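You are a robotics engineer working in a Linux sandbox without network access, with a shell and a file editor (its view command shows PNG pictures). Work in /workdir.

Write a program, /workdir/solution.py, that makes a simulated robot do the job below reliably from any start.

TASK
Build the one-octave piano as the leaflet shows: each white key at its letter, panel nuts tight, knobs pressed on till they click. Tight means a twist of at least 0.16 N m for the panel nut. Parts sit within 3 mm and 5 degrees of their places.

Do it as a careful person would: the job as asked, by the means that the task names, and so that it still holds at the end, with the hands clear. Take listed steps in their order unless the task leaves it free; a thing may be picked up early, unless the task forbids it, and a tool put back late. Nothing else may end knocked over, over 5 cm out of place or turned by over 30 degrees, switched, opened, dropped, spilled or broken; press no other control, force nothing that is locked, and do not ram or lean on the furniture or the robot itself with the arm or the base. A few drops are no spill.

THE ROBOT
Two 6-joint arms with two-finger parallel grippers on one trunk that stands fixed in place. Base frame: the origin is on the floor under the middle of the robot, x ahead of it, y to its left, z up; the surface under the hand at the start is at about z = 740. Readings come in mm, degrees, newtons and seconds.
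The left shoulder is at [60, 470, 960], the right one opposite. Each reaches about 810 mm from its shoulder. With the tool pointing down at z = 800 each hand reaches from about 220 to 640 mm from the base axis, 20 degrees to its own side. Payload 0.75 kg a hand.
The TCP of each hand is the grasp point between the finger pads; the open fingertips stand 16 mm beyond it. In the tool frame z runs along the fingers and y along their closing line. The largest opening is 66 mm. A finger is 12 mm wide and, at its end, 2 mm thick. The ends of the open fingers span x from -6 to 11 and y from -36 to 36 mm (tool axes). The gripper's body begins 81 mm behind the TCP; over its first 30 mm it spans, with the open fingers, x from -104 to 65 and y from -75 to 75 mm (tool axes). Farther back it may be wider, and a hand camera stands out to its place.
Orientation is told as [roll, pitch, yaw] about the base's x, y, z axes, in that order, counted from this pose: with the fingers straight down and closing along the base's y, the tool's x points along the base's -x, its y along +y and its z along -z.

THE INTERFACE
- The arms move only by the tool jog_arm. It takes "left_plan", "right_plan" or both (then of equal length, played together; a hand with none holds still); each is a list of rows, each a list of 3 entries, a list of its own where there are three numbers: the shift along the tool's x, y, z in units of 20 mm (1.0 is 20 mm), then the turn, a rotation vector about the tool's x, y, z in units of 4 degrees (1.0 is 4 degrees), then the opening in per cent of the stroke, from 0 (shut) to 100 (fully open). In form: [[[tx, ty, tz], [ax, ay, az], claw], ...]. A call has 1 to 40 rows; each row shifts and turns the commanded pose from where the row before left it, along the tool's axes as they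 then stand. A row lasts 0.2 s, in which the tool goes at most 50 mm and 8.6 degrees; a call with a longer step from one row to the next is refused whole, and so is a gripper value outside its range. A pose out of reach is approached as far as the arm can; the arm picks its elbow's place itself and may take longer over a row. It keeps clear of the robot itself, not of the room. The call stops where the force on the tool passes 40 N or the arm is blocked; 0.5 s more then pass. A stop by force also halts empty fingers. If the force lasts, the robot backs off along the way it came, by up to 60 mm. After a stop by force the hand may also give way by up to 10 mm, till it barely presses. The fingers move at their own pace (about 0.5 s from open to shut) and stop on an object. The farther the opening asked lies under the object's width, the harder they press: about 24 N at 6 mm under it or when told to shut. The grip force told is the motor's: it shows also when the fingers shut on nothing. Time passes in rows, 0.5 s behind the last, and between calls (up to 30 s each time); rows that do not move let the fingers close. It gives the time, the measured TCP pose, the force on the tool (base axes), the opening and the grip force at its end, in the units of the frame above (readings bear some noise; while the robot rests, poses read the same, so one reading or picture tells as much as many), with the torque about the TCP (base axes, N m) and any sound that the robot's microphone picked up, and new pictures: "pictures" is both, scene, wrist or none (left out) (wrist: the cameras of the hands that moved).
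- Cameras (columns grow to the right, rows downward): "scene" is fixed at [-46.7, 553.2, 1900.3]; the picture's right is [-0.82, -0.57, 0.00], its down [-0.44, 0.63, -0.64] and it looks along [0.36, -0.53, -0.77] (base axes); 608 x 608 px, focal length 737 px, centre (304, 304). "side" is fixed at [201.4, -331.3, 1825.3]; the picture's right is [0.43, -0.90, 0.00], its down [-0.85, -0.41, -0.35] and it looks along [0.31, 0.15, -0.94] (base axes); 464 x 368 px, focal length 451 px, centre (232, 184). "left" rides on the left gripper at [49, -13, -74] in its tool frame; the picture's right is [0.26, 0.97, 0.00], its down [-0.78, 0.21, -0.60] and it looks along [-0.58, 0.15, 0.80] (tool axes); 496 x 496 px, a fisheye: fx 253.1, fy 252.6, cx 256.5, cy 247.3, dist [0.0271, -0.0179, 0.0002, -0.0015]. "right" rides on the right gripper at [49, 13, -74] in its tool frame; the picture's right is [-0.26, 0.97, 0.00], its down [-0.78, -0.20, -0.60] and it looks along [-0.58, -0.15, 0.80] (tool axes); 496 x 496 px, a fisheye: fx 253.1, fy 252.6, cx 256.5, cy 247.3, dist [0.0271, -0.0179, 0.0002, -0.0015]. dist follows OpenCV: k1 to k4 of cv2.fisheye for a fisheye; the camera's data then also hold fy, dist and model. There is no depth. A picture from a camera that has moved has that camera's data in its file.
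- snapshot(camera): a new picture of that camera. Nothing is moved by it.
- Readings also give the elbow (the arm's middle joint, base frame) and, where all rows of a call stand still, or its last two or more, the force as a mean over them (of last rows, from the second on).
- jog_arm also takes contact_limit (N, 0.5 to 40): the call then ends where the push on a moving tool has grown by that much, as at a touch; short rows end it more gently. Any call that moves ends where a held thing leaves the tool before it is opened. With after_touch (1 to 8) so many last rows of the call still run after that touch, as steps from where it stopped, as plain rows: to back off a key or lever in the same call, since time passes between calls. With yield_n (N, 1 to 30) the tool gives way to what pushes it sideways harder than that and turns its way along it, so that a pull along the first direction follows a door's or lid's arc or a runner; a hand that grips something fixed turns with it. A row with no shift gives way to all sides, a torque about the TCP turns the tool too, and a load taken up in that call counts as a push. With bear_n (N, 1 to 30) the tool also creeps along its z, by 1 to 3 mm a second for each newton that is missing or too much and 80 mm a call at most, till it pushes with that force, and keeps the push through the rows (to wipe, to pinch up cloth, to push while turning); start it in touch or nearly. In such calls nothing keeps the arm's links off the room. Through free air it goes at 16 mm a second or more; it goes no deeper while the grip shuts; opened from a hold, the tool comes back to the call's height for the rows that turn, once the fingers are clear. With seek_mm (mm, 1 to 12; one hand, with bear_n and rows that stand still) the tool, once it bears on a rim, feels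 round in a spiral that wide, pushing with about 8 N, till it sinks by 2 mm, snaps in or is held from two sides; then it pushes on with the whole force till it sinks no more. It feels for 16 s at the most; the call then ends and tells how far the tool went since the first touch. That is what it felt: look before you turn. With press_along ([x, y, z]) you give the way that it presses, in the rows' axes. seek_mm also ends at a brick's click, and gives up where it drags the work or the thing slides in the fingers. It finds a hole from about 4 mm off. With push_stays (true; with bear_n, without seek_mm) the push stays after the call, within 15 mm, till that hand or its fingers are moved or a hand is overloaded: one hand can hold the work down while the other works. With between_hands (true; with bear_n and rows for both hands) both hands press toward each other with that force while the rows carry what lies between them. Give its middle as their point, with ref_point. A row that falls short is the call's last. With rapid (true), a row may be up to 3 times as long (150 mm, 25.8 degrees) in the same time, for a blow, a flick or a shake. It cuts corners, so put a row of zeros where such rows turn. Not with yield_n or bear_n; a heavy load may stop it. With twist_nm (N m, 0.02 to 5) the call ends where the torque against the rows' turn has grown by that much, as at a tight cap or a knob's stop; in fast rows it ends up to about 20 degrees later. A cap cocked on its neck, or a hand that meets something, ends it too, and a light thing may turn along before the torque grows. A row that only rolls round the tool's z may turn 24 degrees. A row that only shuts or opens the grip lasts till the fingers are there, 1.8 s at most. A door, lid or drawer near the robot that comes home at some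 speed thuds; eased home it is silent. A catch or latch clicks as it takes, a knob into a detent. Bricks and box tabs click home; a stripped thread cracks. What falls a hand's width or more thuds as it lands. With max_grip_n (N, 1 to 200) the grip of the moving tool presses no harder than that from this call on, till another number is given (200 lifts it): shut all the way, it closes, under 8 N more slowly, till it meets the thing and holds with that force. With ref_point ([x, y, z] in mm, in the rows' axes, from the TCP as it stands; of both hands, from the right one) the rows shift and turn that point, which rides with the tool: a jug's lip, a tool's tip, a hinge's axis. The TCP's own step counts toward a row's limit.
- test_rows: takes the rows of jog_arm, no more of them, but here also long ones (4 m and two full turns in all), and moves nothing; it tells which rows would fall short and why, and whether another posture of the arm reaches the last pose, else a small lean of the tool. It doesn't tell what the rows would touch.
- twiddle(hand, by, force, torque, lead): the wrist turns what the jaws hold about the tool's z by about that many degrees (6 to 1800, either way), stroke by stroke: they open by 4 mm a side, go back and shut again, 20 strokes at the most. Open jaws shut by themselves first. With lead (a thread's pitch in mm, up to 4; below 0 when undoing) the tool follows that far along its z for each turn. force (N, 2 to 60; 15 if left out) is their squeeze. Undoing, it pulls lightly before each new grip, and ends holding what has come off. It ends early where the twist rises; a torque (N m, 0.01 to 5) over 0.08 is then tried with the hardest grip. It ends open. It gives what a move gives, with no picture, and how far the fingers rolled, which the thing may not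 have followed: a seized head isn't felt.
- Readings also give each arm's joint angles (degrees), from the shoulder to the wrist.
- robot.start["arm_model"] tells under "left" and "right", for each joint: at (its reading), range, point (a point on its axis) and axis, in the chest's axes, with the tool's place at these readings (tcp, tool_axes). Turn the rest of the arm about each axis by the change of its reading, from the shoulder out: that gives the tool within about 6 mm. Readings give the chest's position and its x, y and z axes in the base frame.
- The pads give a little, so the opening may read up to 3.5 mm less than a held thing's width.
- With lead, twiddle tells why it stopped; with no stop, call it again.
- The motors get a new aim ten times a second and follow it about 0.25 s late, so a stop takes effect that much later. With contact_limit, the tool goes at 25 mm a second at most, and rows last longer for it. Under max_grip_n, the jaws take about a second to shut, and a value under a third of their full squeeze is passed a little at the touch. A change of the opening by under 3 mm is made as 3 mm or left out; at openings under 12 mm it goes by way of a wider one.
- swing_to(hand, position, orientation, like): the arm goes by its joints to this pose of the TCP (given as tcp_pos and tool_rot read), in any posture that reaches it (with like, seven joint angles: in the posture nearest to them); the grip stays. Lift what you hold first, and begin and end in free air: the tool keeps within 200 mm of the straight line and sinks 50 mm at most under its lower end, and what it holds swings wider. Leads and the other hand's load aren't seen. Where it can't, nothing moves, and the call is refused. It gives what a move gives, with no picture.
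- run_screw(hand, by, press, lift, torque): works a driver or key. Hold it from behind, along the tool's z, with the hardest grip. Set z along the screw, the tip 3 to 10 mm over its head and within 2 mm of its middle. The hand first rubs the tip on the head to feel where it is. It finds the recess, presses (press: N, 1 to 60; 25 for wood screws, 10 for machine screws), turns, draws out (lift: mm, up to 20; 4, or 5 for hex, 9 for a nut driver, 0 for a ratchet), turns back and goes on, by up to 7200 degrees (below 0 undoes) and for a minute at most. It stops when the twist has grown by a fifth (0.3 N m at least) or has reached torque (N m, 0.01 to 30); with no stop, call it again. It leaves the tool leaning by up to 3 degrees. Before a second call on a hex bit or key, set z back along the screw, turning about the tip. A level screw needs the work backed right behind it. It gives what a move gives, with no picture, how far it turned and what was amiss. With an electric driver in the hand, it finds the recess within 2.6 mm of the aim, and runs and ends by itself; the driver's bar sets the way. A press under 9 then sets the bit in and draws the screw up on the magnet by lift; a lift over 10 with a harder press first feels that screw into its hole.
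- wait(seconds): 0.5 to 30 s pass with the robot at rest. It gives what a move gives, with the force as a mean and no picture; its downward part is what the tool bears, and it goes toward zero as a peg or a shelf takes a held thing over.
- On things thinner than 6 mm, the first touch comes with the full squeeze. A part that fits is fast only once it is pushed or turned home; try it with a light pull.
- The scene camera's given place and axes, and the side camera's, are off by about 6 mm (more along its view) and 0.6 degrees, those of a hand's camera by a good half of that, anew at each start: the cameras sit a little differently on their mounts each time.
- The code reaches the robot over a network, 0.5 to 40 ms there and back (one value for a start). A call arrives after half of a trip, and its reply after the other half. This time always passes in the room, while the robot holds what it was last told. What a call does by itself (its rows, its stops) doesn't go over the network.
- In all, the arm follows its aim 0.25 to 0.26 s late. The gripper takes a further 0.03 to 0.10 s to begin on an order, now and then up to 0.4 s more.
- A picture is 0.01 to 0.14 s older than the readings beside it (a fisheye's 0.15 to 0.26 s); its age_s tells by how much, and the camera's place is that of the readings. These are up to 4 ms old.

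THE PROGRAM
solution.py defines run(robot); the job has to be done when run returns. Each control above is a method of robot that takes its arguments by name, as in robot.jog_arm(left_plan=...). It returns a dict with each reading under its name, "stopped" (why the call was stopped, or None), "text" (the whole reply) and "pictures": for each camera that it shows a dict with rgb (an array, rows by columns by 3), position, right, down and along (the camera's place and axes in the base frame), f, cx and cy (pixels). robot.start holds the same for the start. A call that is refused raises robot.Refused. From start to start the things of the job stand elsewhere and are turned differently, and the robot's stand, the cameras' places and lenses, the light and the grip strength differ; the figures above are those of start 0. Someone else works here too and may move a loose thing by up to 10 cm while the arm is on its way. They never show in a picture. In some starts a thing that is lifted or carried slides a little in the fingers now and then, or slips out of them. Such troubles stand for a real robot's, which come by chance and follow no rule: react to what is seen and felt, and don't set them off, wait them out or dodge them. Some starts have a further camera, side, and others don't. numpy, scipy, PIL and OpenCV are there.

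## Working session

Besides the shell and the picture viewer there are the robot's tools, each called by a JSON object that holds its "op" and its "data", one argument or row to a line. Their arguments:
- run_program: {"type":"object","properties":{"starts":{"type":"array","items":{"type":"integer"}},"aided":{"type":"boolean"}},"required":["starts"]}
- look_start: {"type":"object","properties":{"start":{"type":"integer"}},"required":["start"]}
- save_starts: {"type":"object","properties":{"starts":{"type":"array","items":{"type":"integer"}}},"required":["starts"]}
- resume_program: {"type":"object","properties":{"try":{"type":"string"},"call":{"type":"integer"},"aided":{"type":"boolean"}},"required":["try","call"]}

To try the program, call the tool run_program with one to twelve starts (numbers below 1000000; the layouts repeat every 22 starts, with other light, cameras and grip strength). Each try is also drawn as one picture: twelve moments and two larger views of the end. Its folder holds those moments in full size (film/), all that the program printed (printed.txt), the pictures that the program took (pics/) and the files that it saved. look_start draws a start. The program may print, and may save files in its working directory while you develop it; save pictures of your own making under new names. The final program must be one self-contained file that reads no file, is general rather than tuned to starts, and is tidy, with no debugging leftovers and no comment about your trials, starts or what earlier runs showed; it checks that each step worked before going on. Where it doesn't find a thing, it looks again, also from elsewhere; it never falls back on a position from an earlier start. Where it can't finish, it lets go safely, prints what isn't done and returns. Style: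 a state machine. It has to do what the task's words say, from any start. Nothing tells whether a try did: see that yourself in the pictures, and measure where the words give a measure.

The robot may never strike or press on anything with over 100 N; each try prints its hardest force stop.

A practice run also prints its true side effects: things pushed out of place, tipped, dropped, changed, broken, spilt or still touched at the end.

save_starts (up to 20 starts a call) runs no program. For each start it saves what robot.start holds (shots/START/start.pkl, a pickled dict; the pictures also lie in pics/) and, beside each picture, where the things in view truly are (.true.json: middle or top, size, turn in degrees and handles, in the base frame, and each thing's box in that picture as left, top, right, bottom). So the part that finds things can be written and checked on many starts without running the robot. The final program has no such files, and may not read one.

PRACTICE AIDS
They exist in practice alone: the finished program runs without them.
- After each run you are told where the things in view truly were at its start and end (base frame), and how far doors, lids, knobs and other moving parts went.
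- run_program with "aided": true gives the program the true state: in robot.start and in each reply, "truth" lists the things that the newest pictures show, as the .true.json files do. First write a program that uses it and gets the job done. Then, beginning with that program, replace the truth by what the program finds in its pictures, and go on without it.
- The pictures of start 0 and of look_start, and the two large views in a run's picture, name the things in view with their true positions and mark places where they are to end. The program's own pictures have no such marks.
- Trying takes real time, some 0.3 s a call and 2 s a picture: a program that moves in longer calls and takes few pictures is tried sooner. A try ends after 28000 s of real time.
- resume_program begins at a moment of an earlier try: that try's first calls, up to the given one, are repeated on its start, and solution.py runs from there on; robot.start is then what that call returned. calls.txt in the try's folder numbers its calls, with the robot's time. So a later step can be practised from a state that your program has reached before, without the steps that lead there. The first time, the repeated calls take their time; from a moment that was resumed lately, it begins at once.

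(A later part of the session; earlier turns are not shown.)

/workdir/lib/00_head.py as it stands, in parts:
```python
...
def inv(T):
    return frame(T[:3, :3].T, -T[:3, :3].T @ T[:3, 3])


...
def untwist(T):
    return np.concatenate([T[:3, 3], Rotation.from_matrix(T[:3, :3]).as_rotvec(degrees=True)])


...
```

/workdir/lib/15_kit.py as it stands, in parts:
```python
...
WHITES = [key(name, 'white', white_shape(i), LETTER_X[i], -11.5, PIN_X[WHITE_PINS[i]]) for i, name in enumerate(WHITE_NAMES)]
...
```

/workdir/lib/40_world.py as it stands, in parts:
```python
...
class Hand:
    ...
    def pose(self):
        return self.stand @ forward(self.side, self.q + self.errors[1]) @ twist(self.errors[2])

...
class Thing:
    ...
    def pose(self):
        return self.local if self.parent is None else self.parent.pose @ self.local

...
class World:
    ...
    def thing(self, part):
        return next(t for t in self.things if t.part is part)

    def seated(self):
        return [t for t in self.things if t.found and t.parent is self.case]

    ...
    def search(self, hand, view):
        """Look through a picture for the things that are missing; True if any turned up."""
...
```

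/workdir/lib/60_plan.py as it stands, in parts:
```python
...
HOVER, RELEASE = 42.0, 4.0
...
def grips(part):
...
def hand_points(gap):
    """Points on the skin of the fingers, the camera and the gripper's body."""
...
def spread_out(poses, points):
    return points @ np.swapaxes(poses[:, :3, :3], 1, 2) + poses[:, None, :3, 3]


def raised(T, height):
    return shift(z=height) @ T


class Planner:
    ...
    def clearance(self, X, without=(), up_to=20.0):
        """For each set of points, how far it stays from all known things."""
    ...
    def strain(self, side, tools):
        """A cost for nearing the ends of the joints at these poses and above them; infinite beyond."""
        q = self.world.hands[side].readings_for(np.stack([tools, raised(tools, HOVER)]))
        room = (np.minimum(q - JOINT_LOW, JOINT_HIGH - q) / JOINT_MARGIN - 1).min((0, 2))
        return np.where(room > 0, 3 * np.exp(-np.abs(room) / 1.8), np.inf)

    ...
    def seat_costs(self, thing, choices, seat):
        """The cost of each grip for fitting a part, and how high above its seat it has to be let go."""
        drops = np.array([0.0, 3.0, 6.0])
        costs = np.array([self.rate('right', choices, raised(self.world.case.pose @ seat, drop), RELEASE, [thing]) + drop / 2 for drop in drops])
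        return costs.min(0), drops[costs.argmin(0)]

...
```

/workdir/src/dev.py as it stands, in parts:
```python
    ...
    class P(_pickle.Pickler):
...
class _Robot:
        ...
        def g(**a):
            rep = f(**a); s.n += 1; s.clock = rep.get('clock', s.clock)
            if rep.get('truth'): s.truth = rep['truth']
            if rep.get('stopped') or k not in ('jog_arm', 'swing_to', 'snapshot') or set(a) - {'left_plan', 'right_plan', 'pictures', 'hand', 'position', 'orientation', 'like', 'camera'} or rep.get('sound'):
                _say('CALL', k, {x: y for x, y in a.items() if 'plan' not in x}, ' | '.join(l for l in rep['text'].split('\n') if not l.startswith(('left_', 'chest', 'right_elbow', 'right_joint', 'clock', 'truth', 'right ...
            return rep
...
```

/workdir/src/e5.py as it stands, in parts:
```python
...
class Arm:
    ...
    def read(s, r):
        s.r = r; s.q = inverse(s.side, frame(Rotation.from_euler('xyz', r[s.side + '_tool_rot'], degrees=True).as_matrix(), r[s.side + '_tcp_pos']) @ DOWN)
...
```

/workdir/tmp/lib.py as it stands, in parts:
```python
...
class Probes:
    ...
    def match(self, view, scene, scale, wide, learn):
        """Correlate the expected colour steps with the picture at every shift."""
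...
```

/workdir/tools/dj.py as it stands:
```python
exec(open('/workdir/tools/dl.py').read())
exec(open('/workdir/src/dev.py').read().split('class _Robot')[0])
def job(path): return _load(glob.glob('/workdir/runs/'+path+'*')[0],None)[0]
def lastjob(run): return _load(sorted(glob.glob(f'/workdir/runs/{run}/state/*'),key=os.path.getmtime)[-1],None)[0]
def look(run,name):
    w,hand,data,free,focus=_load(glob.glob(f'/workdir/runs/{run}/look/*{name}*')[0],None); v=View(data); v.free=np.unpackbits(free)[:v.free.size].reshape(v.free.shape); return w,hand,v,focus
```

{"op": "run_program", "data": {
  "starts": [0,1,2,3,4,5,6,7],
  "aided": true
}}

```text
start 0: the program ran to its end; ended at 1695 s after 914 calls; force stops 0; side effects: none; picture: runs/025_start0/film.png
truly, at the start (base frame, mm): piano case middle [590.0, -127.0, 773.0], turned -92.0 degrees; contact board middle [455.0, -93.0, 745.0], turned -88.0 degrees; white piano key middle [570.0, -360.0, 752.0], turned -91.0 degrees; white piano key middle [406.0, 41.0, 752.0], turned -84.0 degrees; white piano key middle [626.0, 177.0, 752.0], turned -120.0 degrees; white piano key middle [608.0, -298.0, 752.0], turned -82.0 degrees; white piano key middle [425.0, -395.0, 752.0], turned -93.0 degrees; white piano key middle [630.0, 254.0, 752.0], turned -90.0 degrees; white piano key middle [405.0, -296.0, 752.0], turned 77.0 degrees; wide piano key middle [585.0, 40.0, 752.0], turned -98.0 degrees; black piano key middle [621.0, 91.0, 752.0], turned -88.0 degrees; black piano key middle [476.0, 97.0, 752.0], turned -98.0 degrees; black piano key middle [707.0, -425.0, 752.0], turned -55.0 degrees; black piano key middle [503.0, 217.0, 752.0], turned -72.0 degrees; black piano key middle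 [686.0, -522.0, 752.0], turned -10.0 degrees; top panel middle [366.0, -126.0, 758.0], turned -95.0 degrees
truly, at the end (base frame, mm): piano case middle [490.0, -220.0, 773.0], turned -104.0 degrees; contact board middle [459.0, -213.0, 755.0], turned -104.0 degrees; white piano key middle [499.0, -138.0, 772.0], turned -104.0 degrees; white piano key middle [493.0, -161.0, 772.0], turned -104.0 degrees; white piano key middle [488.0, -184.0, 772.0], turned -104.0 degrees; white piano key middle [482.0, -207.0, 772.0], turned -104.0 degrees; white piano key middle [477.0, -230.0, 772.0], turned -104.0 degrees; white piano key middle [471.0, -253.0, 772.0], turned -104.0 degrees; white piano key middle [466.0, -275.0, 772.0], turned -104.0 degrees; wide piano key middle [460.0, -298.0, 772.0], turned -104.0 degrees; black piano key middle [493.0, -246.0, 772.0], turned -104.0 degrees; black piano key middle [500.0, -220.0, 772.0], turned -104.0 degrees; black piano key middle [516.0, -152.0, 772.0], turned -104.0 degrees; black piano key middle [509.0, -180.0, 772.0], turned -104.0 degrees; black piano key middle [487.0, -271.0, 772.0], turned -104.0 degrees; top panel middle [542.0, -233.0, 790.0], turned -104.0 degrees
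key F: the fingers did not get down round the key F
black key 3: the fingers did not get down round the black key 3
left nut: the fingers shut to 0.0 mm
left nut: the fingers shut to 0.0 mm
left nut: the fingers did not get down round the left nut
left nut: the fingers did not get down round the left nut
left nut: the fingers shut to 0.0 mm
left nut: the fingers did not get down round the left nut
left nut: the fingers did not get down round the left nut
left nut: the fingers did not get down round the left nut
left nut: the fingers did not get down round the left nut
Not done: left nut, right nut, red knob, yellow knob, green knob

start 1: the program ran to its end; ended at 1937 s after 1062 calls; force stops 0; side effects: none; picture: runs/025_start1/film.png
truly, at the start (base frame, mm): piano case middle [523.0, -177.0, 773.0], turned -94.0 degrees; contact board middle [383.0, -210.0, 745.0], turned -90.0 degrees; white piano key middle [542.0, -436.0, 752.0], turned -77.0 degrees; white piano key middle [380.0, 1.0, 752.0], turned -91.0 degrees; white piano key middle [508.0, 126.0, 752.0], turned 155.0 degrees; white piano key middle [556.0, -348.0, 752.0], turned -87.0 degrees; white piano key middle [380.0, -415.0, 752.0], turned -87.0 degrees; white piano key middle [626.0, 218.0, 752.0], turned 113.0 degrees; white piano key middle [330.0, -353.0, 752.0], turned -90.0 degrees; wide piano key middle [562.0, -17.0, 752.0], turned -90.0 degrees; black piano key middle [633.0, 68.0, 752.0], turned -179.0 degrees; black piano key middle [343.0, -62.0, 752.0], turned -93.0 degrees; black piano key middle [531.0, -517.0, 752.0], turned 106.0 degrees; black piano key middle [384.0, 85.0, 752.0], turned -68.0 degrees; black piano key middle [453.0, -565.0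, 752.0], turned -2.0 degrees; top panel middle [298.0, -206.0, 758.0], turned -86.0 degrees
truly, at the end (base frame, mm): piano case middle [453.0, -211.0, 773.0], turned -89.0 degrees; contact board middle [421.0, -211.0, 755.0], turned -89.0 degrees; white piano key middle [441.0, -128.0, 772.0], turned -90.0 degrees; white piano key middle [441.0, -151.0, 772.0], turned -90.0 degrees; white piano key middle [442.0, -176.0, 772.0], turned -89.0 degrees; white piano key middle [441.0, -199.0, 772.0], turned -89.0 degrees; white piano key middle [442.0, -222.0, 772.0], turned -89.0 degrees; white piano key middle [443.0, -246.0, 772.0], turned -89.0 degrees; white piano key middle [443.0, -270.0, 772.0], turned -89.0 degrees; wide piano key middle [443.0, -293.0, 772.0], turned -89.0 degrees; black piano key middle [463.0, -260.0, 772.0], turned -89.0 degrees; black piano key middle [460.0, -137.0, 772.0], turned -89.0 degrees; black piano key middle [461.0, -208.0, 772.0], turned -89.0 degrees; black piano key middle [462.0, -234.0, 772.0], turned -89.0 degrees; black piano key middle [461.0, -166.0, 772.0], turned -89.0 degrees; top panel middle [506.0, -209.0, 790.0], turned -89.0 degrees
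key F: it does not go onto its pins
wide key C: it does not go onto its pins
wide key C: it does not go onto its pins
wide key C: it does not go onto its pins
The piano is built.

start 2: the program ran to its end; ended at 528 s after 294 calls; force stops 0; side effects: none; picture: runs/025_start2/film.png
truly, at the start (base frame, mm): piano case middle [572.0, -159.0, 773.0], turned -87.0 degrees; contact board middle [395.0, -126.0, 745.0], turned -93.0 degrees; white piano key middle [565.0, -371.0, 752.0], turned -87.0 degrees; white piano key middle [369.0, 26.0, 752.0], turned -95.0 degrees; white piano key middle [533.0, 146.0, 752.0], turned -79.0 degrees; white piano key middle [551.0, -320.0, 752.0], turned -97.0 degrees; white piano key middle [392.0, -362.0, 752.0], turned -88.0 degrees; white piano key middle [743.0, 247.0, 752.0], turned -30.0 degrees; white piano key middle [351.0, -293.0, 752.0], turned -102.0 degrees; wide piano key middle [514.0, 16.0, 752.0], turned -115.0 degrees; black piano key middle [674.0, 77.0, 752.0], turned -65.0 degrees; black piano key middle [381.0, 73.0, 752.0], turned -84.0 degrees; black piano key middle [589.0, -412.0, 752.0], turned -84.0 degrees; black piano key middle [409.0, 185.0, 752.0], turned -162.0 degrees; black piano key middle [674.0, -550.0, 752.0], turned -43.0 degrees; top panel middle [303.0, -132.0, 758.0], turned -92.0 degrees
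truly, at the end (base frame, mm): piano case middle [528.0, -171.0, 773.0], turned -76.0 degrees; contact board middle [496.0, -178.0, 755.0], turned -75.0 degrees; white piano key middle [497.0, -94.0, 772.0], turned -76.0 degrees; white piano key middle [503.0, -116.0, 772.0], turned -76.0 degrees; white piano key middle [509.0, -139.0, 772.0], turned -77.0 degrees; white piano key middle [514.0, -162.0, 772.0], turned -76.0 degrees; white piano key middle [520.0, -185.0, 772.0], turned -76.0 degrees; white piano key middle [526.0, -208.0, 772.0], turned -76.0 degrees; white piano key middle [532.0, -230.0, 772.0], turned -76.0 degrees; wide piano key middle [514.0, 16.0, 752.0], turned -115.0 degrees; black piano key middle [674.0, 77.0, 752.0], turned -65.0 degrees; black piano key middle [381.0, 73.0, 752.0], turned -84.0 degrees; black piano key middle [589.0, -412.0, 752.0], turned -84.0 degrees; black piano key middle [409.0, 185.0, 752.0], turned -162.0 degrees; black piano key middle [674.0, -550.0, 752.0], turned -43.0 degrees; top panel middle [303.0, -132.0, 758.0], turned -92.0 degrees
Not done: wide key C, black key 1, black key 2, black key 3, black key 4, black key 5, top panel, left nut, right nut, red knob, yellow knob, green knob

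start 3: the program ran to its end; ended at 1176 s after 708 calls; force stops 0; side effects: none; picture: runs/025_start3/film.png
truly, at the start (base frame, mm): piano case middle [636.0, -152.0, 773.0], turned -93.0 degrees; contact board middle [482.0, -124.0, 745.0], turned -96.0 degrees; white piano key middle [599.0, -367.0, 752.0], turned -96.0 degrees; white piano key middle [400.0, 27.0, 752.0], turned -109.0 degrees; white piano key middle [622.0, 164.0, 752.0], turned -97.0 degrees; white piano key middle [582.0, -314.0, 752.0], turned -93.0 degrees; white piano key middle [432.0, -369.0, 752.0], turned -95.0 degrees; white piano key middle [744.0, 245.0, 752.0], turned -20.0 degrees; white piano key middle [418.0, -321.0, 752.0], turned -87.0 degrees; wide piano key middle [616.0, 39.0, 752.0], turned -85.0 degrees; black piano key middle [592.0, 100.0, 752.0], turned -77.0 degrees; black piano key middle [480.0, 109.0, 752.0], turned -90.0 degrees; black piano key middle [719.0, -436.0, 752.0], turned 125.0 degrees; black piano key middle [449.0, 175.0, 752.0], turned -112.0 degrees; black piano key middle [601.0, -562.0, 752.0], turned 62.0 degrees; top panel middle [359.0, -169.0, 758.0], turned -94.0 degrees
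truly, at the end (base frame, mm): piano case middle [505.0, -180.0, 773.0], turned -86.0 degrees; contact board middle [473.0, -181.0, 755.0], turned -86.0 degrees; white piano key middle [488.0, -98.0, 772.0], turned -87.0 degrees; white piano key middle [489.0, -121.0, 772.0], turned -86.0 degrees; white piano key middle [492.0, -145.0, 772.0], turned -87.0 degrees; white piano key middle [493.0, -169.0, 772.0], turned -86.0 degrees; white piano key middle [495.0, -192.0, 772.0], turned -86.0 degrees; white piano key middle [496.0, -215.0, 772.0], turned -86.0 degrees; white piano key middle [498.0, -239.0, 772.0], turned -86.0 degrees; wide piano key middle [616.0, 39.0, 752.0], turned -85.0 degrees; black piano key middle [592.0, 100.0, 752.0], turned -77.0 degrees; black piano key middle [480.0, 109.0, 752.0], turned -90.0 degrees; black piano key middle [719.0, -436.0, 752.0], turned 125.0 degrees; black piano key middle [449.0, 175.0, 752.0], turned -112.0 degrees; black piano key middle [601.0, -562.0, 752.0], turned 62.0 degrees; top panel middle [359.0, -169.0, 758.0], turned -94.0 degrees
key F: the right arm was stopped (stopped in row 7 (right hand): the held thing left the tool; the commanded pose is now the measured one)
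key F: it does not go onto its pins
key F: it does not go onto its pins
key F: it does not go onto its pins
key F: it does not go onto its pins
key F: it does not go onto its pins
Not done: wide key C, black key 1, black key 2, black key 3, black key 4, black key 5, top panel, left nut, right nut, red knob, yellow knob, green knob

start 4: the program ran to its end; ended at 660 s after 342 calls; force stops 0; side effects: none; picture: runs/025_start4/film.png
truly, at the start (base frame, mm): piano case middle [574.0, -155.0, 773.0], turned -95.0 degrees; contact board middle [422.0, -157.0, 745.0], turned -93.0 degrees; white piano key middle [548.0, -359.0, 752.0], turned -86.0 degrees; white piano key middle [391.0, 23.0, 752.0], turned -95.0 degrees; white piano key middle [538.0, 139.0, 752.0], turned -91.0 degrees; white piano key middle [546.0, -316.0, 752.0], turned -91.0 degrees; white piano key middle [398.0, -377.0, 752.0], turned -70.0 degrees; white piano key middle [565.0, 222.0, 752.0], turned 47.0 degrees; white piano key middle [352.0, -290.0, 752.0], turned -93.0 degrees; wide piano key middle [630.0, 38.0, 752.0], turned -79.0 degrees; black piano key middle [548.0, 96.0, 752.0], turned -99.0 degrees; black piano key middle [365.0, 86.0, 752.0], turned 84.0 degrees; black piano key middle [574.0, -448.0, 752.0], turned 43.0 degrees; black piano key middle [395.0, 167.0, 752.0], turned -118.0 degrees; black piano key middle [530.0, -545.0, 752.0], turned 172.0 degrees; top panel middle [316.0, -128.0, 758.0], turned -94.0 degrees
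truly, at the end (base frame, mm): piano case middle [516.0, -166.0, 773.0], turned -98.0 degrees; contact board middle [484.0, -162.0, 755.0], turned -98.0 degrees; white piano key middle [516.0, -83.0, 772.0], turned -98.0 degrees; white piano key middle [513.0, -106.0, 772.0], turned -99.0 degrees; white piano key middle [510.0, -129.0, 772.0], turned -99.0 degrees; white piano key middle [507.0, -152.0, 772.0], turned -98.0 degrees; white piano key middle [504.0, -176.0, 772.0], turned -98.0 degrees; white piano key middle [500.0, -199.0, 772.0], turned -98.0 degrees; white piano key middle [497.0, -223.0, 772.0], turned -98.0 degrees; wide piano key middle [630.0, 38.0, 752.0], turned -79.0 degrees; black piano key middle [548.0, 96.0, 752.0], turned -99.0 degrees; black piano key middle [365.0, 86.0, 752.0], turned 84.0 degrees; black piano key middle [574.0, -448.0, 752.0], turned 43.0 degrees; black piano key middle [395.0, 167.0, 752.0], turned -118.0 degrees; black piano key middle [530.0, -545.0, 752.0], turned 172.0 degrees; top panel middle [316.0, -128.0, 758.0], turned -94.0 degrees
key C: the fingers did not get down round the case
key C: the fingers did not get down round the case
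key C: the fingers did not get down round the case
key C: the fingers did not get down round the case
key C: the fingers did not get down round the case
Not done: wide key C, black key 1, black key 2, black key 3, black key 4, black key 5, top panel, left nut, right nut, red knob, yellow knob, green knob

start 5: the program ran to its end; ended at 2019 s after 1107 calls; force stops 0; side effects: none; picture: runs/025_start5/film.png
truly, at the start (base frame, mm): piano case middle [618.0, -128.0, 773.0], turned -96.0 degrees; contact board middle [460.0, -186.0, 745.0], turned -87.0 degrees; white piano key middle [673.0, -385.0, 752.0], turned -85.0 degrees; white piano key middle [389.0, 35.0, 752.0], turned -100.0 degrees; white piano key middle [668.0, 145.0, 752.0], turned -83.0 degrees; white piano key middle [602.0, -308.0, 752.0], turned -107.0 degrees; white piano key middle [412.0, -363.0, 752.0], turned -92.0 degrees; white piano key middle [555.0, 275.0, 752.0], turned -103.0 degrees; white piano key middle [414.0, -319.0, 752.0], turned -93.0 degrees; wide piano key middle [602.0, 36.0, 752.0], turned -98.0 degrees; black piano key middle [663.0, 97.0, 752.0], turned -89.0 degrees; black piano key middle [534.0, 164.0, 752.0], turned -61.0 degrees; black piano key middle [729.0, -435.0, 752.0], turned -90.0 degrees; black piano key middle [371.0, 160.0, 752.0], turned 47.0 degrees; black piano key middle [648.0, -561.0, 752.0], turned -17.0 degrees; top panel middle [367.0, -164.0, 758.0], turned -99.0 degrees
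truly, at the end (base frame, mm): piano case middle [479.0, -247.0, 773.0], turned -103.0 degrees; contact board middle [448.0, -240.0, 755.0], turned -103.0 degrees; white piano key middle [487.0, -164.0, 772.0], turned -104.0 degrees; white piano key middle [482.0, -187.0, 772.0], turned -103.0 degrees; white piano key middle [477.0, -210.0, 772.0], turned -103.0 degrees; white piano key middle [471.0, -233.0, 772.0], turned -103.0 degrees; white piano key middle [466.0, -256.0, 772.0], turned -103.0 degrees; white piano key middle [460.0, -279.0, 772.0], turned -104.0 degrees; white piano key middle [455.0, -302.0, 772.0], turned -104.0 degrees; wide piano key middle [449.0, -324.0, 772.0], turned -103.0 degrees; black piano key middle [477.0, -298.0, 772.0], turned -103.0 degrees; black piano key middle [482.0, -272.0, 772.0], turned -103.0 degrees; black piano key middle [504.0, -178.0, 772.0], turned -103.0 degrees; black piano key middle [488.0, -246.0, 772.0], turned -103.0 degrees; black piano key middle [498.0, -206.0, 772.0], turned -103.0 degrees; top panel middle [531.0, -259.0, 790.0], turned -103.0 degrees
wide key C: it does not go onto its pins
wide key C: it does not go onto its pins
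black key 5: it does not go onto its pins
right nut: the fingers did not get down round the right nut
right nut: the fingers did not get down round the right nut
The piano is built.

start 6: the program ran to its end; ended at 824 s after 344 calls; force stops 0; side effects: none; picture: runs/025_start6/film.png
truly, at the start (base frame, mm): piano case middle [628.0, -118.0, 773.0], turned -91.0 degrees; contact board middle [498.0, -181.0, 745.0], turned -94.0 degrees; white piano key middle [572.0, -371.0, 752.0], turned -82.0 degrees; white piano key middle [413.0, 36.0, 752.0], turned -89.0 degrees; white piano key middle [631.0, 157.0, 752.0], turned -108.0 degrees; white piano key middle [646.0, -313.0, 752.0], turned -87.0 degrees; white piano key middle [423.0, -367.0, 752.0], turned -89.0 degrees; white piano key middle [643.0, 291.0, 752.0], turned 88.0 degrees; white piano key middle [420.0, -323.0, 752.0], turned -93.0 degrees; wide piano key middle [582.0, 35.0, 752.0], turned -96.0 degrees; black piano key middle [558.0, 85.0, 752.0], turned 96.0 degrees; black piano key middle [429.0, 77.0, 752.0], turned -84.0 degrees; black piano key middle [720.0, -464.0, 752.0], turned -40.0 degrees; black piano key middle [478.0, 184.0, 752.0], turned -176.0 degrees; black piano key middle [547.0, -539.0, 752.0], turned -168.0 degrees; top panel middle [364.0, -117.0, 758.0], turned -81.0 degrees
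truly, at the end (base frame, mm): piano case middle [543.0, -141.0, 773.0], turned -70.0 degrees; contact board middle [513.0, -152.0, 755.0], turned -70.0 degrees; white piano key middle [510.0, -78.0, 774.0], turned -62.0 degrees; white piano key middle [413.0, 36.0, 752.0], turned -89.0 degrees; white piano key middle [631.0, 157.0, 752.0], turned -108.0 degrees; white piano key middle [646.0, -313.0, 752.0], turned -87.0 degrees; white piano key middle [423.0, -367.0, 752.0], turned -89.0 degrees; white piano key middle [643.0, 291.0, 752.0], turned 88.0 degrees; white piano key middle [420.0, -323.0, 752.0], turned -93.0 degrees; wide piano key middle [582.0, 35.0, 752.0], turned -96.0 degrees; black piano key middle [558.0, 85.0, 752.0], turned 96.0 degrees; black piano key middle [429.0, 77.0, 752.0], turned -84.0 degrees; black piano key middle [720.0, -464.0, 752.0], turned -40.0 degrees; black piano key middle [478.0, 184.0, 752.0], turned -176.0 degrees; black piano key middle [547.0, -539.0, 752.0], turned -168.0 degrees; top panel middle [364.0, -117.0, 758.0], turned -81.0 degrees
contact board: it does not go onto its pins
key C: the case is not where it was
key C: the case is not where it was
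key C: the case is not where it was
key C: the case is not where it was
key C: the case is not where it was
key C: the case is not where it was
key C: the case is not where it was
key C: the case is not where it was
key C: the case is not where it was
Not done: key C, key D, key E, key F, key G, key A, key B, wide key C, black key 1, black key 2, black key 3, black key 4, black key 5, top panel, left nut, right nut, red knob, yellow knob, green knob

start 7: the program ran to its end; ended at 481 s after 261 calls; force stops 0; side effects: none; picture: runs/025_start7/film.png
truly, at the start (base frame, mm): piano case middle [591.0, -201.0, 773.0], turned -90.0 degrees; contact board middle [401.0, -196.0, 745.0], turned -84.0 degrees; white piano key middle [538.0, -417.0, 752.0], turned -91.0 degrees; white piano key middle [404.0, -12.0, 752.0], turned -92.0 degrees; white piano key middle [496.0, 108.0, 752.0], turned -100.0 degrees; white piano key middle [606.0, -361.0, 752.0], turned -93.0 degrees; white piano key middle [358.0, -414.0, 752.0], turned -96.0 degrees; white piano key middle [638.0, 198.0, 752.0], turned -10.0 degrees; white piano key middle [367.0, -346.0, 752.0], turned -74.0 degrees; wide piano key middle [572.0, -23.0, 752.0], turned -71.0 degrees; black piano key middle [584.0, 54.0, 752.0], turned -83.0 degrees; black piano key middle [352.0, 44.0, 752.0], turned -105.0 degrees; black piano key middle [532.0, -475.0, 752.0], turned 72.0 degrees; black piano key middle [482.0, 221.0, 752.0], turned 6.0 degrees; black piano key middle [502.0, -569.0, 752.0], turned -109.0 degrees; top panel middle [322.0, -174.0, 758.0], turned -90.0 degrees
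truly, at the end (base frame, mm): piano case middle [531.0, -206.0, 773.0], turned -88.0 degrees; contact board middle [499.0, -207.0, 755.0], turned -88.0 degrees; white piano key middle [516.0, -124.0, 772.0], turned -88.0 degrees; white piano key middle [517.0, -147.0, 772.0], turned -88.0 degrees; white piano key middle [519.0, -170.0, 772.0], turned -88.0 degrees; white piano key middle [520.0, -195.0, 772.0], turned -87.0 degrees; white piano key middle [520.0, -218.0, 772.0], turned -88.0 degrees; white piano key middle [520.0, -242.0, 772.0], turned -88.0 degrees; white piano key middle [522.0, -265.0, 772.0], turned -88.0 degrees; wide piano key middle [572.0, -23.0, 752.0], turned -71.0 degrees; black piano key middle [584.0, 54.0, 752.0], turned -83.0 degrees; black piano key middle [352.0, 44.0, 752.0], turned -105.0 degrees; black piano key middle [532.0, -475.0, 752.0], turned 72.0 degrees; black piano key middle [482.0, 221.0, 752.0], turned 6.0 degrees; black piano key middle [502.0, -569.0, 752.0], turned -109.0 degrees; top panel middle [322.0, -174.0, 758.0], turned -90.0 degrees
Not done: wide key C, black key 1, black key 2, black key 3, black key 4, black key 5, top panel, left nut, right nut, red knob, yellow knob, green knob
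```

```bash
cd /workdir; for s in 2 3 4 7; do echo == $s; tail -5 runs/025_start$s/log.txt | cut -c1-200; done; ls runs/025_start1
```

```text
== 2
[289 518s] CHECK key B 
[291 520s] look 0291_078 r 0.3s jump 0.3 case 0.72/1073 key B 0.83/151 poor: 
[291 520s]    seated [ 0.17  0.59  0.56  0.41 -0.16 -0.03] 0.83/151
[291 520s] FINISH wide key C 
[294 528s] end; real 518 s, cpu 42 s
== 3
[703 1166s] CHECK key B 
[705 1169s] look 0705_193 r 0.3s jump 0.2 case 0.76/1129 key B 0.80/146 poor: 
[705 1169s]    seated [-0.2   0.67  0.6   0.17  0.49  0.09] 0.80/146
[705 1169s] FINISH wide key C 
[708 1176s] end; real 1170 s, cpu 86 s
== 4
[337 650s] CHECK key B 
[339 653s] look 0339_086 r 0.3s jump 0.1 case 0.72/1195 key B 0.84/153 poor: 
[339 653s]    seated [ 0.24  0.26  0.46  0.52 -0.29  0.19] 0.84/153
[339 653s] FINISH wide key C 
[342 660s] end; real 633 s, cpu 58 s
== 7
[256 471s] CHECK key B 
[258 474s] look 0258_067 r 0.3s jump 0.1 case 0.76/1038 key B 0.84/152 poor: 
[258 474s]    seated [ 0.11  0.15  0.61  0.84 -0.29  0.13] 0.84/152
[258 474s] FINISH wide key C 
[261 481s] end; real 467 s, cpu 36 s
calls.txt
film
film.png
log.txt
look
moves.pkl
pics
printed.txt
solution.py
state
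```

View /workdir/runs/025_start1/film.png

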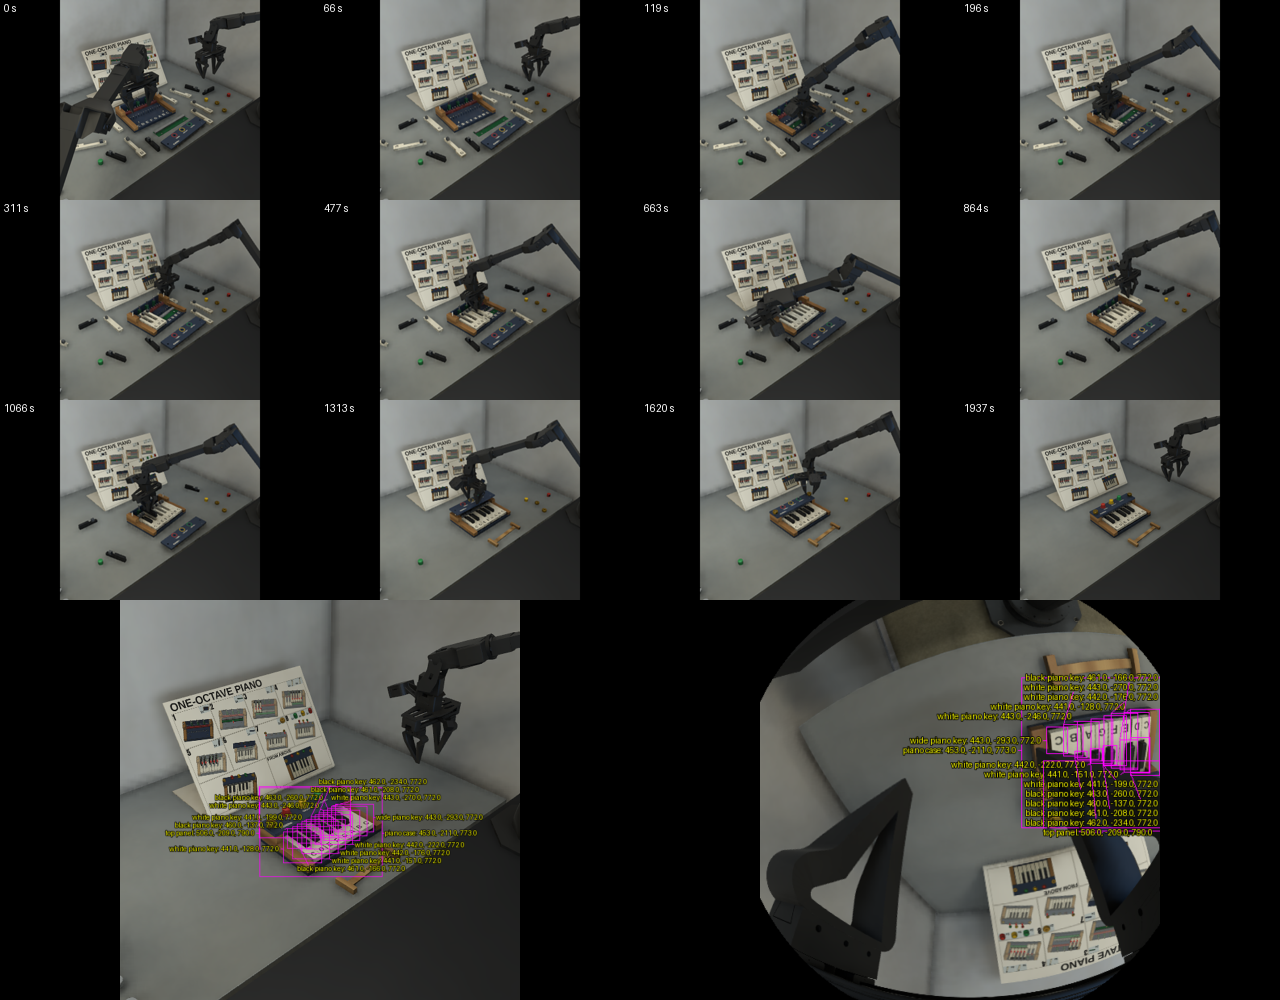

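```bash
cd /workdir; cat > tools/lg.py <<'EOF'
"""lg.py run from to : compact log"""
import sys,re
run,a,b=sys.argv[1],int(sys.argv[2]),int(sys.argv[3]); pat=sys.argv[4] if len(sys.argv)>4 else None
for l in open(f'/workdir/runs/{run}/log.txt'):
    m=re.match(r'\[(\d+) (\d+)s\] (.*)',l)
    if not m: print(l.rstrip()); continue
    if a<=int(m[1])<=b:
        t=m[3]
        if pat and not re.search(pat,t): continue
        if t.startswith('CALL'):
            if 'stopped' not in t and 'heard' not in t: continue
            t='CALL '+' | '.join(x for x in t.split(' | ') if 'stopped' in x or 'heard' in x)[:110]
        t=re.sub(r'-?\d+\.\d+',lambda x:('%.1f'%float(x[0])) if not re.search(r'(case|twists)',t) else x[0],t); t=re.sub(r'\s+',' ',t).replace('[ ','[').replace(' ]',']').replace('. ',' ').replace('poor: ','' if t.rstrip().endswith('poor:') else 'poor:')
        print(m[1],t[:230])
EOF
python tools/lg.py 025_start1 0 2000 "^[A-Z]+ |TROUBLE" | grep -v SCREW | cut -c1-100 | awk '{printf "%s; ", $0} END {print ""}' | sed 's/tip \[[^]]*\]//g' | cut -c1-5000
```

```text
0 SURVEY contact board ; 17 PICK contact board right  lean -0 head 0 span 12 open 24 ; 25 FIT contact board ; 36 CHECK contact board ; 38 PULL key C  from [525.0 -172.5] -93 to [448.5 -208.0] -82; 51 PICK key C right  lean -0 head -90 span 13 open 25 ; 58 FIT key C ; 71 CHECK key C ; 73 PICK key D right  lean 5 head -90 span 13 open 25 ; 80 FIT key D ; 95 CHECK key D ; 97 PICK key E left  lean -0 head -90 span 13 open 25 [340 25.]; 114 PICK key E right  lean -5 head -90 span 13 open 25 ; 125 FIT key E ; 141 CHECK key E ; 143 PICK key F right  lean 5 head -90 span 13 open 25 ; 150 FIT key F ; 199  TROUBLE it does not go onto its pins; 199 RECOVER key F ; 207 PICK key F right  lean -0 head -90 span 13 open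 25 ; 214 FIT key F ; 240 CHECK key F ; 242 PICK key G right  lean -5 head -90 span 13 open 25 ; 249 FIT key G ; 284 CHECK key G ; 286 PICK key A left  lean -10 head -90 span 13 open 25 [365 0.]; 303 PICK key A right  lean -5 head -90 span 13 open 25 ; 312 FIT key A ; 328 CHECK key A ; 330 PICK key B right  lean -5 head -90 span 13 open 25 ; 337 FIT key B ; 354 CHECK key B ; 356 PICK wide key C right  lean -25 head 90 span 23 open 35 [415 -25.]; 371 PICK wide key C right  lean 5 head -90 span 23 open 35 ; 379 FIT wide key C ; 434  TROUBLE it does not go onto its pins; 434 RECOVER wide key C ; 442 PICK wide key C right  lean -0 head -90 span 23 open 35 ; 449 FIT wide key C ; 498  TROUBLE it does not go onto its pins; 498 RECOVER wide key C ; 506 PICK wide key C right  lean -0 head -90 span 23 open 35 ; 513 FIT wide key C ; 566  TROUBLE it does not go onto its pins; 566 RECOVER wide key C ; 576 PICK wide key C right  lean -0 head -90 span 23 open 35 ; 583 FIT wide key C ; 594 CHECK wide key C ; 596 PICK black key 1 right  lean -0 head -90 span 10 open 22 ; 603 FIT black key 1 ; 618 CHECK black key 1 ; 620 PICK black key 2 right  lean -0 head -90 span 10 open 22 ; 627 FIT black key 2 ; 644 CHECK black key 2 ; 646 PICK black key 3 right  lean -5 head -90 span 10 open 22 ; 654 FIT black key 3 ; 670 CHECK black key 3 ; 672 PICK black key 4 right  lean 25 head -90 span 10 open 22 ; 681 FIT black key 4 ; 696 CHECK black key 4 ; 698 PICK black key 5 left  lean 40 head -90 span 24 open 36 [390 -25.]; 715 PICK black key 5 right  lean -0 head -90 span 10 open 22 ; 723 FIT black key 5 ; 738 CHECK black key 5 ; 740 PULL top panel  from [470.6 -196.5] -81 to [452.0 -213.1] -85; 753 PICK top panel right  lean -0 head 0 span 58 open 70 ; 760 FIT top panel ; 778 CHECK top panel ; 780 PICK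 left nut right  lean -0 head 180 span 23 open 35 ; 787 FIT left nut ; 849 CALL stopped in row 27 (right hand): the torque grew by the amount asked; the commanded pose is ; 855 CHECK left nut ; 857 FIND right nut ; 860 PICK right nut right  lean -0 head -30 span 23 open 35 ; 867 FIT right nut ; 950 CALL stopped in row 3 (right hand): the torque grew by the amount asked; the commanded pose is n; 962 CHECK right nut ; 964 PICK red knob right  lean -0 head -90 span 19 open 31 ; 973 FIT red knob ; 980 PRESS red knob ; 987 CHECK red knob ; 989 PICK yellow knob right  lean -0 head 180 span 19 open 31 ; 996 FIT yellow knob ; 1003 PRESS yellow knob ; 1010 CHECK yellow knob ; 1012 PICK green knob left  lean -0 head 150 span 19 open 31 [315 25.]; 1029 PICK green knob right  lean -0 head 0 span 19 open 31 ; 1040 FIT green knob ; 1048 PRESS green knob ; 1055 CHECK green knob ; 1057 FINISH ; 
```

```bash
cd /workdir; cat > tmp/t.py <<'EOF'
exec(open('/workdir/tools/dj.py').read())
for r in ('025_start2','025_start7'):
    j=lastjob(r); w=j.world; P=j.planner; t=w.thing(WHITES[7])
    finals=[g for g in grips(t.part) if g.final]
    c,d=P.seat_costs(t,finals,t.part.seat); print(r,np.isfinite(c).sum(), len(finals), np.isfinite(P.strain('right',w.case.pose@t.part.seat@np.array([g.tool for g in finals]))).sum())
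    for drop in (0,3,6,9):
        X=spread_out(raised(w.case.pose@t.part.seat,drop)@np.array([g.tool for g in finals]),np.array([hand_points(g.span+RELEASE) for g in finals]))
        print(drop,np.sort(P.clearance(X,[t],6.))[-5:])
    print([ (s.part.name,untwist(inv(s.part.seat)@s.local).round(1)) for s in w.seated()])
EOF
python tmp/t.py
```

```text
025_start2 0 176 98
0 [-5.45 -5.36 -5.36 -5.28 -5.28]
3 [-2.95 -2.95 -2.95 -2.95 -2.95]
6 [0.05 0.05 0.05 0.05 0.05]
9 [3.05 3.05 3.05 3.05 3.05]
[('contact board', array([-0.1,  0.3,  0.7,  0.5, -0.1,  0.2])), ('key G', array([ 0.5,  0.5,  0.2,  0.3, -0.7,  0.2])), ('key D', array([-0.2,  0.4, -0.1,  0.3, -1.1, -0.2])), ('key F', array([ 0.8, -0.2,  0.4,  0.4,  0.5,  0.7])), ('key B', array([ 0.2,  0.6,  0.6,  0.4, -0.2, -0. ])), ('key C', array([ 0.1,  0.1, -0.1,  0.2, -1.1,  0. ])), ('key E', array([ 0.1,  0.5,  0. , -0.4, -1.2, -0.2])), ('key A', array([ 0.3,  0.3,  0. ,  0.5, -1.1, -0.3]))]
025_start7 0 176 165
0 [-5.4  -5.22 -5.21 -5.06 -5.05]
3 [-2.89 -2.89 -2.89 -2.89 -2.89]
6 [0.11 0.11 0.11 0.11 0.11]
9 [3.11 3.11 3.11 3.11 3.11]
[('contact board', array([ 0.1,  0.7,  0.8,  0.6, -0.2,  0.1])), ('key C', array([ 0.2, -0.5, -0.1,  0.2, -0.8,  0.2])), ('key G', array([ 0.2,  0.2,  0.2,  0.3, -0.4,  0.4])), ('key D', array([-0.1, -0.1, -0.3,  0.4, -0.6,  0.1])), ('key B', array([ 0.1,  0.1,  0.6,  0.8, -0.3,  0.1])), ('key F', array([0.9, 0.6, 0.3, 0.4, 0.2, 0.7])), ('key A', array([ 0.1, -0.6,  0.1,  0.5,  0.3, -0. ])), ('key E', array([-0.3,  0.3,  0. , -0.2, -0.3, -0.1]))]
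```

```bash
cd /workdir; python tools/lg.py 025_start1 143 178; echo; python tools/lg.py 025_start1 379 410
```

```text
143 look 0143_041 r 0.3s jump 0.1 case 0.71/1222 key E 0.90/152 
143  seated [0.3 0.5 -0.2 0.5 0.6 -0.1] 0.9/152
143 PICK key F right tip [-5.1 3 7.4] lean 5 head -90 span 13 open 25 
144 look 0144_042 r 0.1s jump 0.4 case 0.44/306 key F 0.83/125 
148  down [-0.5 -2.0 -0.1]
150 FIT key F 
153 look 0153_043 r 0.2s jump 0.3 case 0.75/881 key F 0.78/95 
153  in hand [-0.1 0.1 -1.4 0.0 0.9 0.4] to seat [-0.9 -0.8 32.4 2 -2 -0.1]
154  h 25.6 [-1.0 -1.4 -0.1 -0.8 -1.4 0.1] [0.7 0.9 1.3] 12.2
155  h 20.6 [0.2 -0.6 -0.2 0.3 -0.6 -0.2] [-5 -2.9 1.1] 12.2
155 look 0155_044 r 0.2s jump 0.1 case 0.74/826 key F 0.81/96 
155  in hand [-0.1 0.2 -1.6 -0.1 0.9 0.4] to seat [0.2 -0.6 19.9 1.2 -0.1 0.1]
156  h 15.6 [-0.3 -0.3 0.3 -0.2 -0.3 0.3] [-5.1 -3.7 0.7] 12.2
157  h 11.6 [0.5 0.5 0.1 0.2 0.5 0.0] [-4.7 -3.1 0.9] 12.2
158  h 10.1 [0.5 -0.3 -1.3 0.4 -0.3 -1.1] [-2.8 -3.3 2.] 12.2
159  h 8.6 [0.6 0.4 -0.1 0.6 0.4 -0.2] [3 2.3 -0.4] 12.2
159 look 0159_045 r 0.2s jump 0.1 case 0.75/789 key F 0.82/96 
159  in hand [-0.1 0.2 -1.7 -0.3 0.9 0.4] to seat [0.7 0.7 8.4 0.2 0.1 0.0]
159  sockets [0.6 0.7 8.6 0.7 0.7 8.4]
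160  h 7.2 [0.5 0.4 0.6 0.3 0.4 0.3] [-5.7 -4.7 3.6] 12.2
161  h 5.8 [0.5 0.7 1.7 0.1 0.7 1.6] [-6.3 -4.4 4.1] 12.2
162  h 4.3 [0.5 0.7 3.2 0.1 0.7 3.] [-3.1 -2.6 6.2] 12.2
163  h 2.9 [0.5 0.8 4.4 0.1 0.8 4.2] [-2.7 -2.6 12.3] 12.2
164  h 1.4 [0.5 1.0 5.9 0.1 1.0 5.6] [-4 -4.1 15.] 12.2
165  h 0.0 [0.4 1.3 7.3 0.0 1.3 7.1] [-8 -5.9 13.8] 12.2
165 look 0165_046 r 0.2s jump 0.5 case 0.75/779 key F 0.83/97 
165  in hand [-0.1 0.2 -1.7 -0.3 0.8 0.4] to seat [0.1 0.9 7.2 0.2 0.2 -0.5]
165  sockets [0.6 0.9 7.5 0.1 0.9 7.3]
166 look 0166_047 r 0.2s jump 0.2 case 0.76/850 key F 0.75/94 
166  in hand [-0.1 0.2 -1.7 -0.4 1.0 0.5] to seat [-1.0 0.7 28.3 3.0 -0.6 -0.2]
167  h 25.6 [0.4 0.0 -0.5 0.1 0.0 -0.5] [-4.2 -3.8 0.1] 12.2
168  h 20.6 [-0.3 0.6 -0.4 -0.4 0.6 -0.5] [-4.8 -2.8 0.3] 12.2
168 look 0168_048 r 0.2s jump 0.4 case 0.75/817 key F 0.80/96 
168  in hand [-0.1 0.2 -1.8 -0.4 0.9 0.5] to seat [-0.5 0.3 19.1 1.4 -0.1 0.]
169  h 15.6 [0.3 0.6 1.2 0.3 0.6 1.1] [-3.3 -1.9 1.9] 12.2
170  h 11.6 [0.1 0.2 0.1 0.0 0.2 0.2] [-4.5 -2.8 1.1] 12.2
171  h 10.1 [0.3 1.1 1.3 0.3 1.1 1.1] [-1.7 -0.5 3.6] 12.2
172  h 8.6 [0.1 0.9 1.5 -0.1 0.9 1.4] [0.3 -0.9 4.1] 12.2
172 look 0172_049 r 0.2s jump 0.3 case 0.74/781 key F 0.67/96 
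172  in hand [-0.2 0.2 -1.9 -0.4 -0.4 0.6] to seat [-0.5 1.3 10.3 1.5 0.1 -0.4]
172  sockets [-0.1 1.3 11.8 -0.5 1.3 10.5]
173 look 0173_050 r 0.2s jump 0.1 case 0.77/875 key F 0.68/94 
173  in hand [-0.2 0.2 -1.7 -0.4 -1.1 0.8] to seat [0.2 1.1 29.1 3.6 -0.7 -0.2]
174  h 25.6 [-0.3 0.0 -1.0 -0.2 0.0 -0.8] [-4.3 -3 -0.6] 12.2
175  h 20.6 [-0.2 0.9 0.5 -0.1 0.9 0.6] [-2.3 -1.8 0.4] 12.2
175 look 0175_051 r 0.2s jump 0.2 case 0.77/879 key F 0.80/94 
175  in hand [-0.2 0.2 -1.7 -0.5 -1.4 0.8] to seat [-0.0 0.8 20.4 1.4 -0.2 0.1]
176  h 15.6 [-0.3 -0.2 -0.1 -0.2 -0.2 -0.2] [-5.5 -3.5 0.8] 12.2
177  h 11.6 [-0.1 -0.7 0.4 -0.1 -0.7 0.3] [-3.9 -2.9 2.1] 12.2
178  h 10.1 [0.4 -0.1 -0.2 0.2 -0.1 -0.3] [-2.3 -1.8 1.6] 12.2

379 FIT wide key C 
382 look 0382_101 r 0.5s jump 0.6 case 0.74/710 wide key C 0.87/88 
382  in hand [-0.1 4.9 -1.0 -0.3 0.2 1.5] to seat [-3.3 1.3 32.1 2.8 0.7 -1.7]
383  h 25.6 [1.1 0.2 0.6 1.1 0.2 0.5] [-4.3 -1.7 -0.7] 21.9
384  h 20.6 [0.6 0.3 -0 0.3 0.3 -0.2] [-4.5 -2 0.3] 21.9
384 look 0384_102 r 0.2s jump 0.1 case 0.77/628 wide key C 0.89/98 
384  in hand [-0.1 4.9 -1.1 -0.2 0.2 1.5] to seat [0.4 0.3 19.8 1.4 -0.3 -0.3]
385  h 15.6 [0.6 -0.8 -0.1 0.6 -0.8 0.0] [-5.1 -2.2 0.6] 21.9
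386  h 11.6 [-0.1 1.3 0.9 -0.4 1.3 0.7] [-3.6 -1.9 3.4] 21.9
387  h 10.1 [0.2 1.3 1.1 0.3 1.3 0.8] [0.5 -0.4 3.8] 21.9
388  h 8.6 [0.8 -0.2 -0.6 0.6 -0.2 -0.5] [-5.3 -2.4 1.5] 21.9
388 look 0388_103 r 0.2s jump 0.1 case 0.75/553 wide key C 0.76/112 
388  in hand [-0.2 4.9 -1.1 -0.3 -0.9 1.4] to seat [0.8 0.0 8.0 1.0 -0.1 -0.1]
388  sockets [0.8 0.0 9 0.8 0.0 8.1]
389  h 7.2 [0.9 0.6 -0.2 0.8 0.6 -0.3] [-4.8 -2.2 0.2] 21.9
390  h 5.8 [1.0 0.6 1 0.8 0.6 0.9] [-4.1 -1.6 3.7] 21.9
391  h 4.3 [1.0 0.8 2.1 0.8 0.8 2.1] [-0.4 -1.4 9.2] 21.9
392  h 2.9 [1.0 0.8 3.8 0.8 0.8 3.6] [-1.6 -2.1 10.4] 21.9
393  h 1.4 [1.0 0.8 5.2 0.8 0.8 5.1] [-4.2 -2.2 13.1] 21.9
394  h 0.0 [1.0 0.8 6.5 0.8 0.8 6.3] [-5.6 -4.4 16.3] 21.9
394 look 0394_104 r 0.2s jump 0.2 case 0.75/542 wide key C 0.81/108 
394  in hand [-0.2 4.9 -1.1 -0.4 -1.6 1.3] to seat [0.7 0.9 6.3 0.9 0.1 0.0]
394  sockets [0.7 0.9 7.2 0.7 0.9 6.4]
395 look 0395_105 r 0.2s jump 0.1 case 0.76/649 wide key C 0.89/105 
395  in hand [-0.2 4.8 -0.9 -0.4 -1.8 1.2] to seat [0.3 -1.1 28.9 2.6 -1.3 -0.0]
396  h 25.6 [-0.7 -1.1 0.1 -0.5 -1.1 0.0] [-3.6 -0.9 1.2] 21.9
397  h 20.6 [-0.5 0.3 0.4 -0.7 0.3 0.5] [-4.6 -2.7 0.7] 21.9
397 look 0397_106 r 0.2s jump 0.2 case 0.78/635 wide key C 0.88/87 
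397  in hand [-0.2 4.8 -1.0 -0.4 -1.8 1.2] to seat [-0.9 0.3 20.7 1.2 -0.5 -0.2]
398  h 15.6 [0.4 0.5 -0.2 0.2 0.5 -0.1] [-4.8 -2.1 1.3] 21.9
399  h 11.6 [0.9 1.0 -0.4 0.7 1.0 -0.3] [-6.1 -3.1 1.5] 21.9
400  h 10.1 [0.9 0.9 1.0 0.7 0.9 1.1] [3.7 0.2 -2.1] 21.9
401  h 8.6 [1.1 -0.4 -1.2 1.2 -0.4 -1.2] [0.4 -0.7 2.5] 21.9
401 look 0401_107 r 0.2s jump 0.5 case 0.75/568 wide key C 0.83/107 
401  in hand [-0.2 4.8 -0.9 -0.5 -2.0 1.1] to seat [1.0 0.0 7.8 0.2 -0.2 0.3]
401  sockets [0.7 0.0 8.0 0.9 0.0 7.8]
402  h 7.2 [0.5 1.1 0.1 0.4 1.1 0.0] [-4 -2.8 1.8] 21.9
403  h 5.8 [0.5 1.3 1.5 0.5 1.3 1.3] [0.6 0.2 6.7] 21.9
404  h 4.3 [0.5 1.4 2.8 0.5 1.4 2.6] [-0.8 -0.6 9.3] 21.9
405  h 2.9 [0.6 1.5 4.1 0.6 1.5 3.9] [-0.2 -1.5 14.4] 21.9
406  h 1.4 [0.8 1.7 5.6 0.7 1.7 5.3] [-1.8 -2.3 16.2] 21.9
407  h 0.0 [0.7 1.7 7.1 0.7 1.7 6.8] [-4 -2.7 17.2] 21.9
407 look 0407_108 r 0.2s jump 0.7 case 0.75/550 wide key C 0.85/107 
407  in hand [-0.1 4.8 -0.9 -0.6 -2.1 1.1] to seat [0.6 1.0 6.4 0.3 0.2 0.]
407  sockets [0.6 1.0 6.7 0.6 1.0 6.4]
408 look 0408_109 r 0.2s jump 0.1 case 0.76/629 wide key C 0.88/85 
408  in hand [-0.2 4.8 -0.9 -0.6 -1.9 1.1] to seat [-0.5 0.3 28.9 2.4 -1.2 -0.0]
409  h 25.6 [-0.3 0.6 -0.2 -0.2 0.6 -0.2] [-4.4 -1.3 0.4] 21.9
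410  h 20.6 [-0 0.4 -0.1 -0.2 0.4 -0.1] [-4.8 -1.9 0.4] 21.9
410 look 0410_110 r 0.2s jump 0.3 case 0.78/628 wide key C 0.88/87 
410  in hand [-0.2 4.8 -1.0 -0.6 -1.9 1.1] to seat [-0.3 0.1 20.1 1.2 -0.5 -0.2]
```

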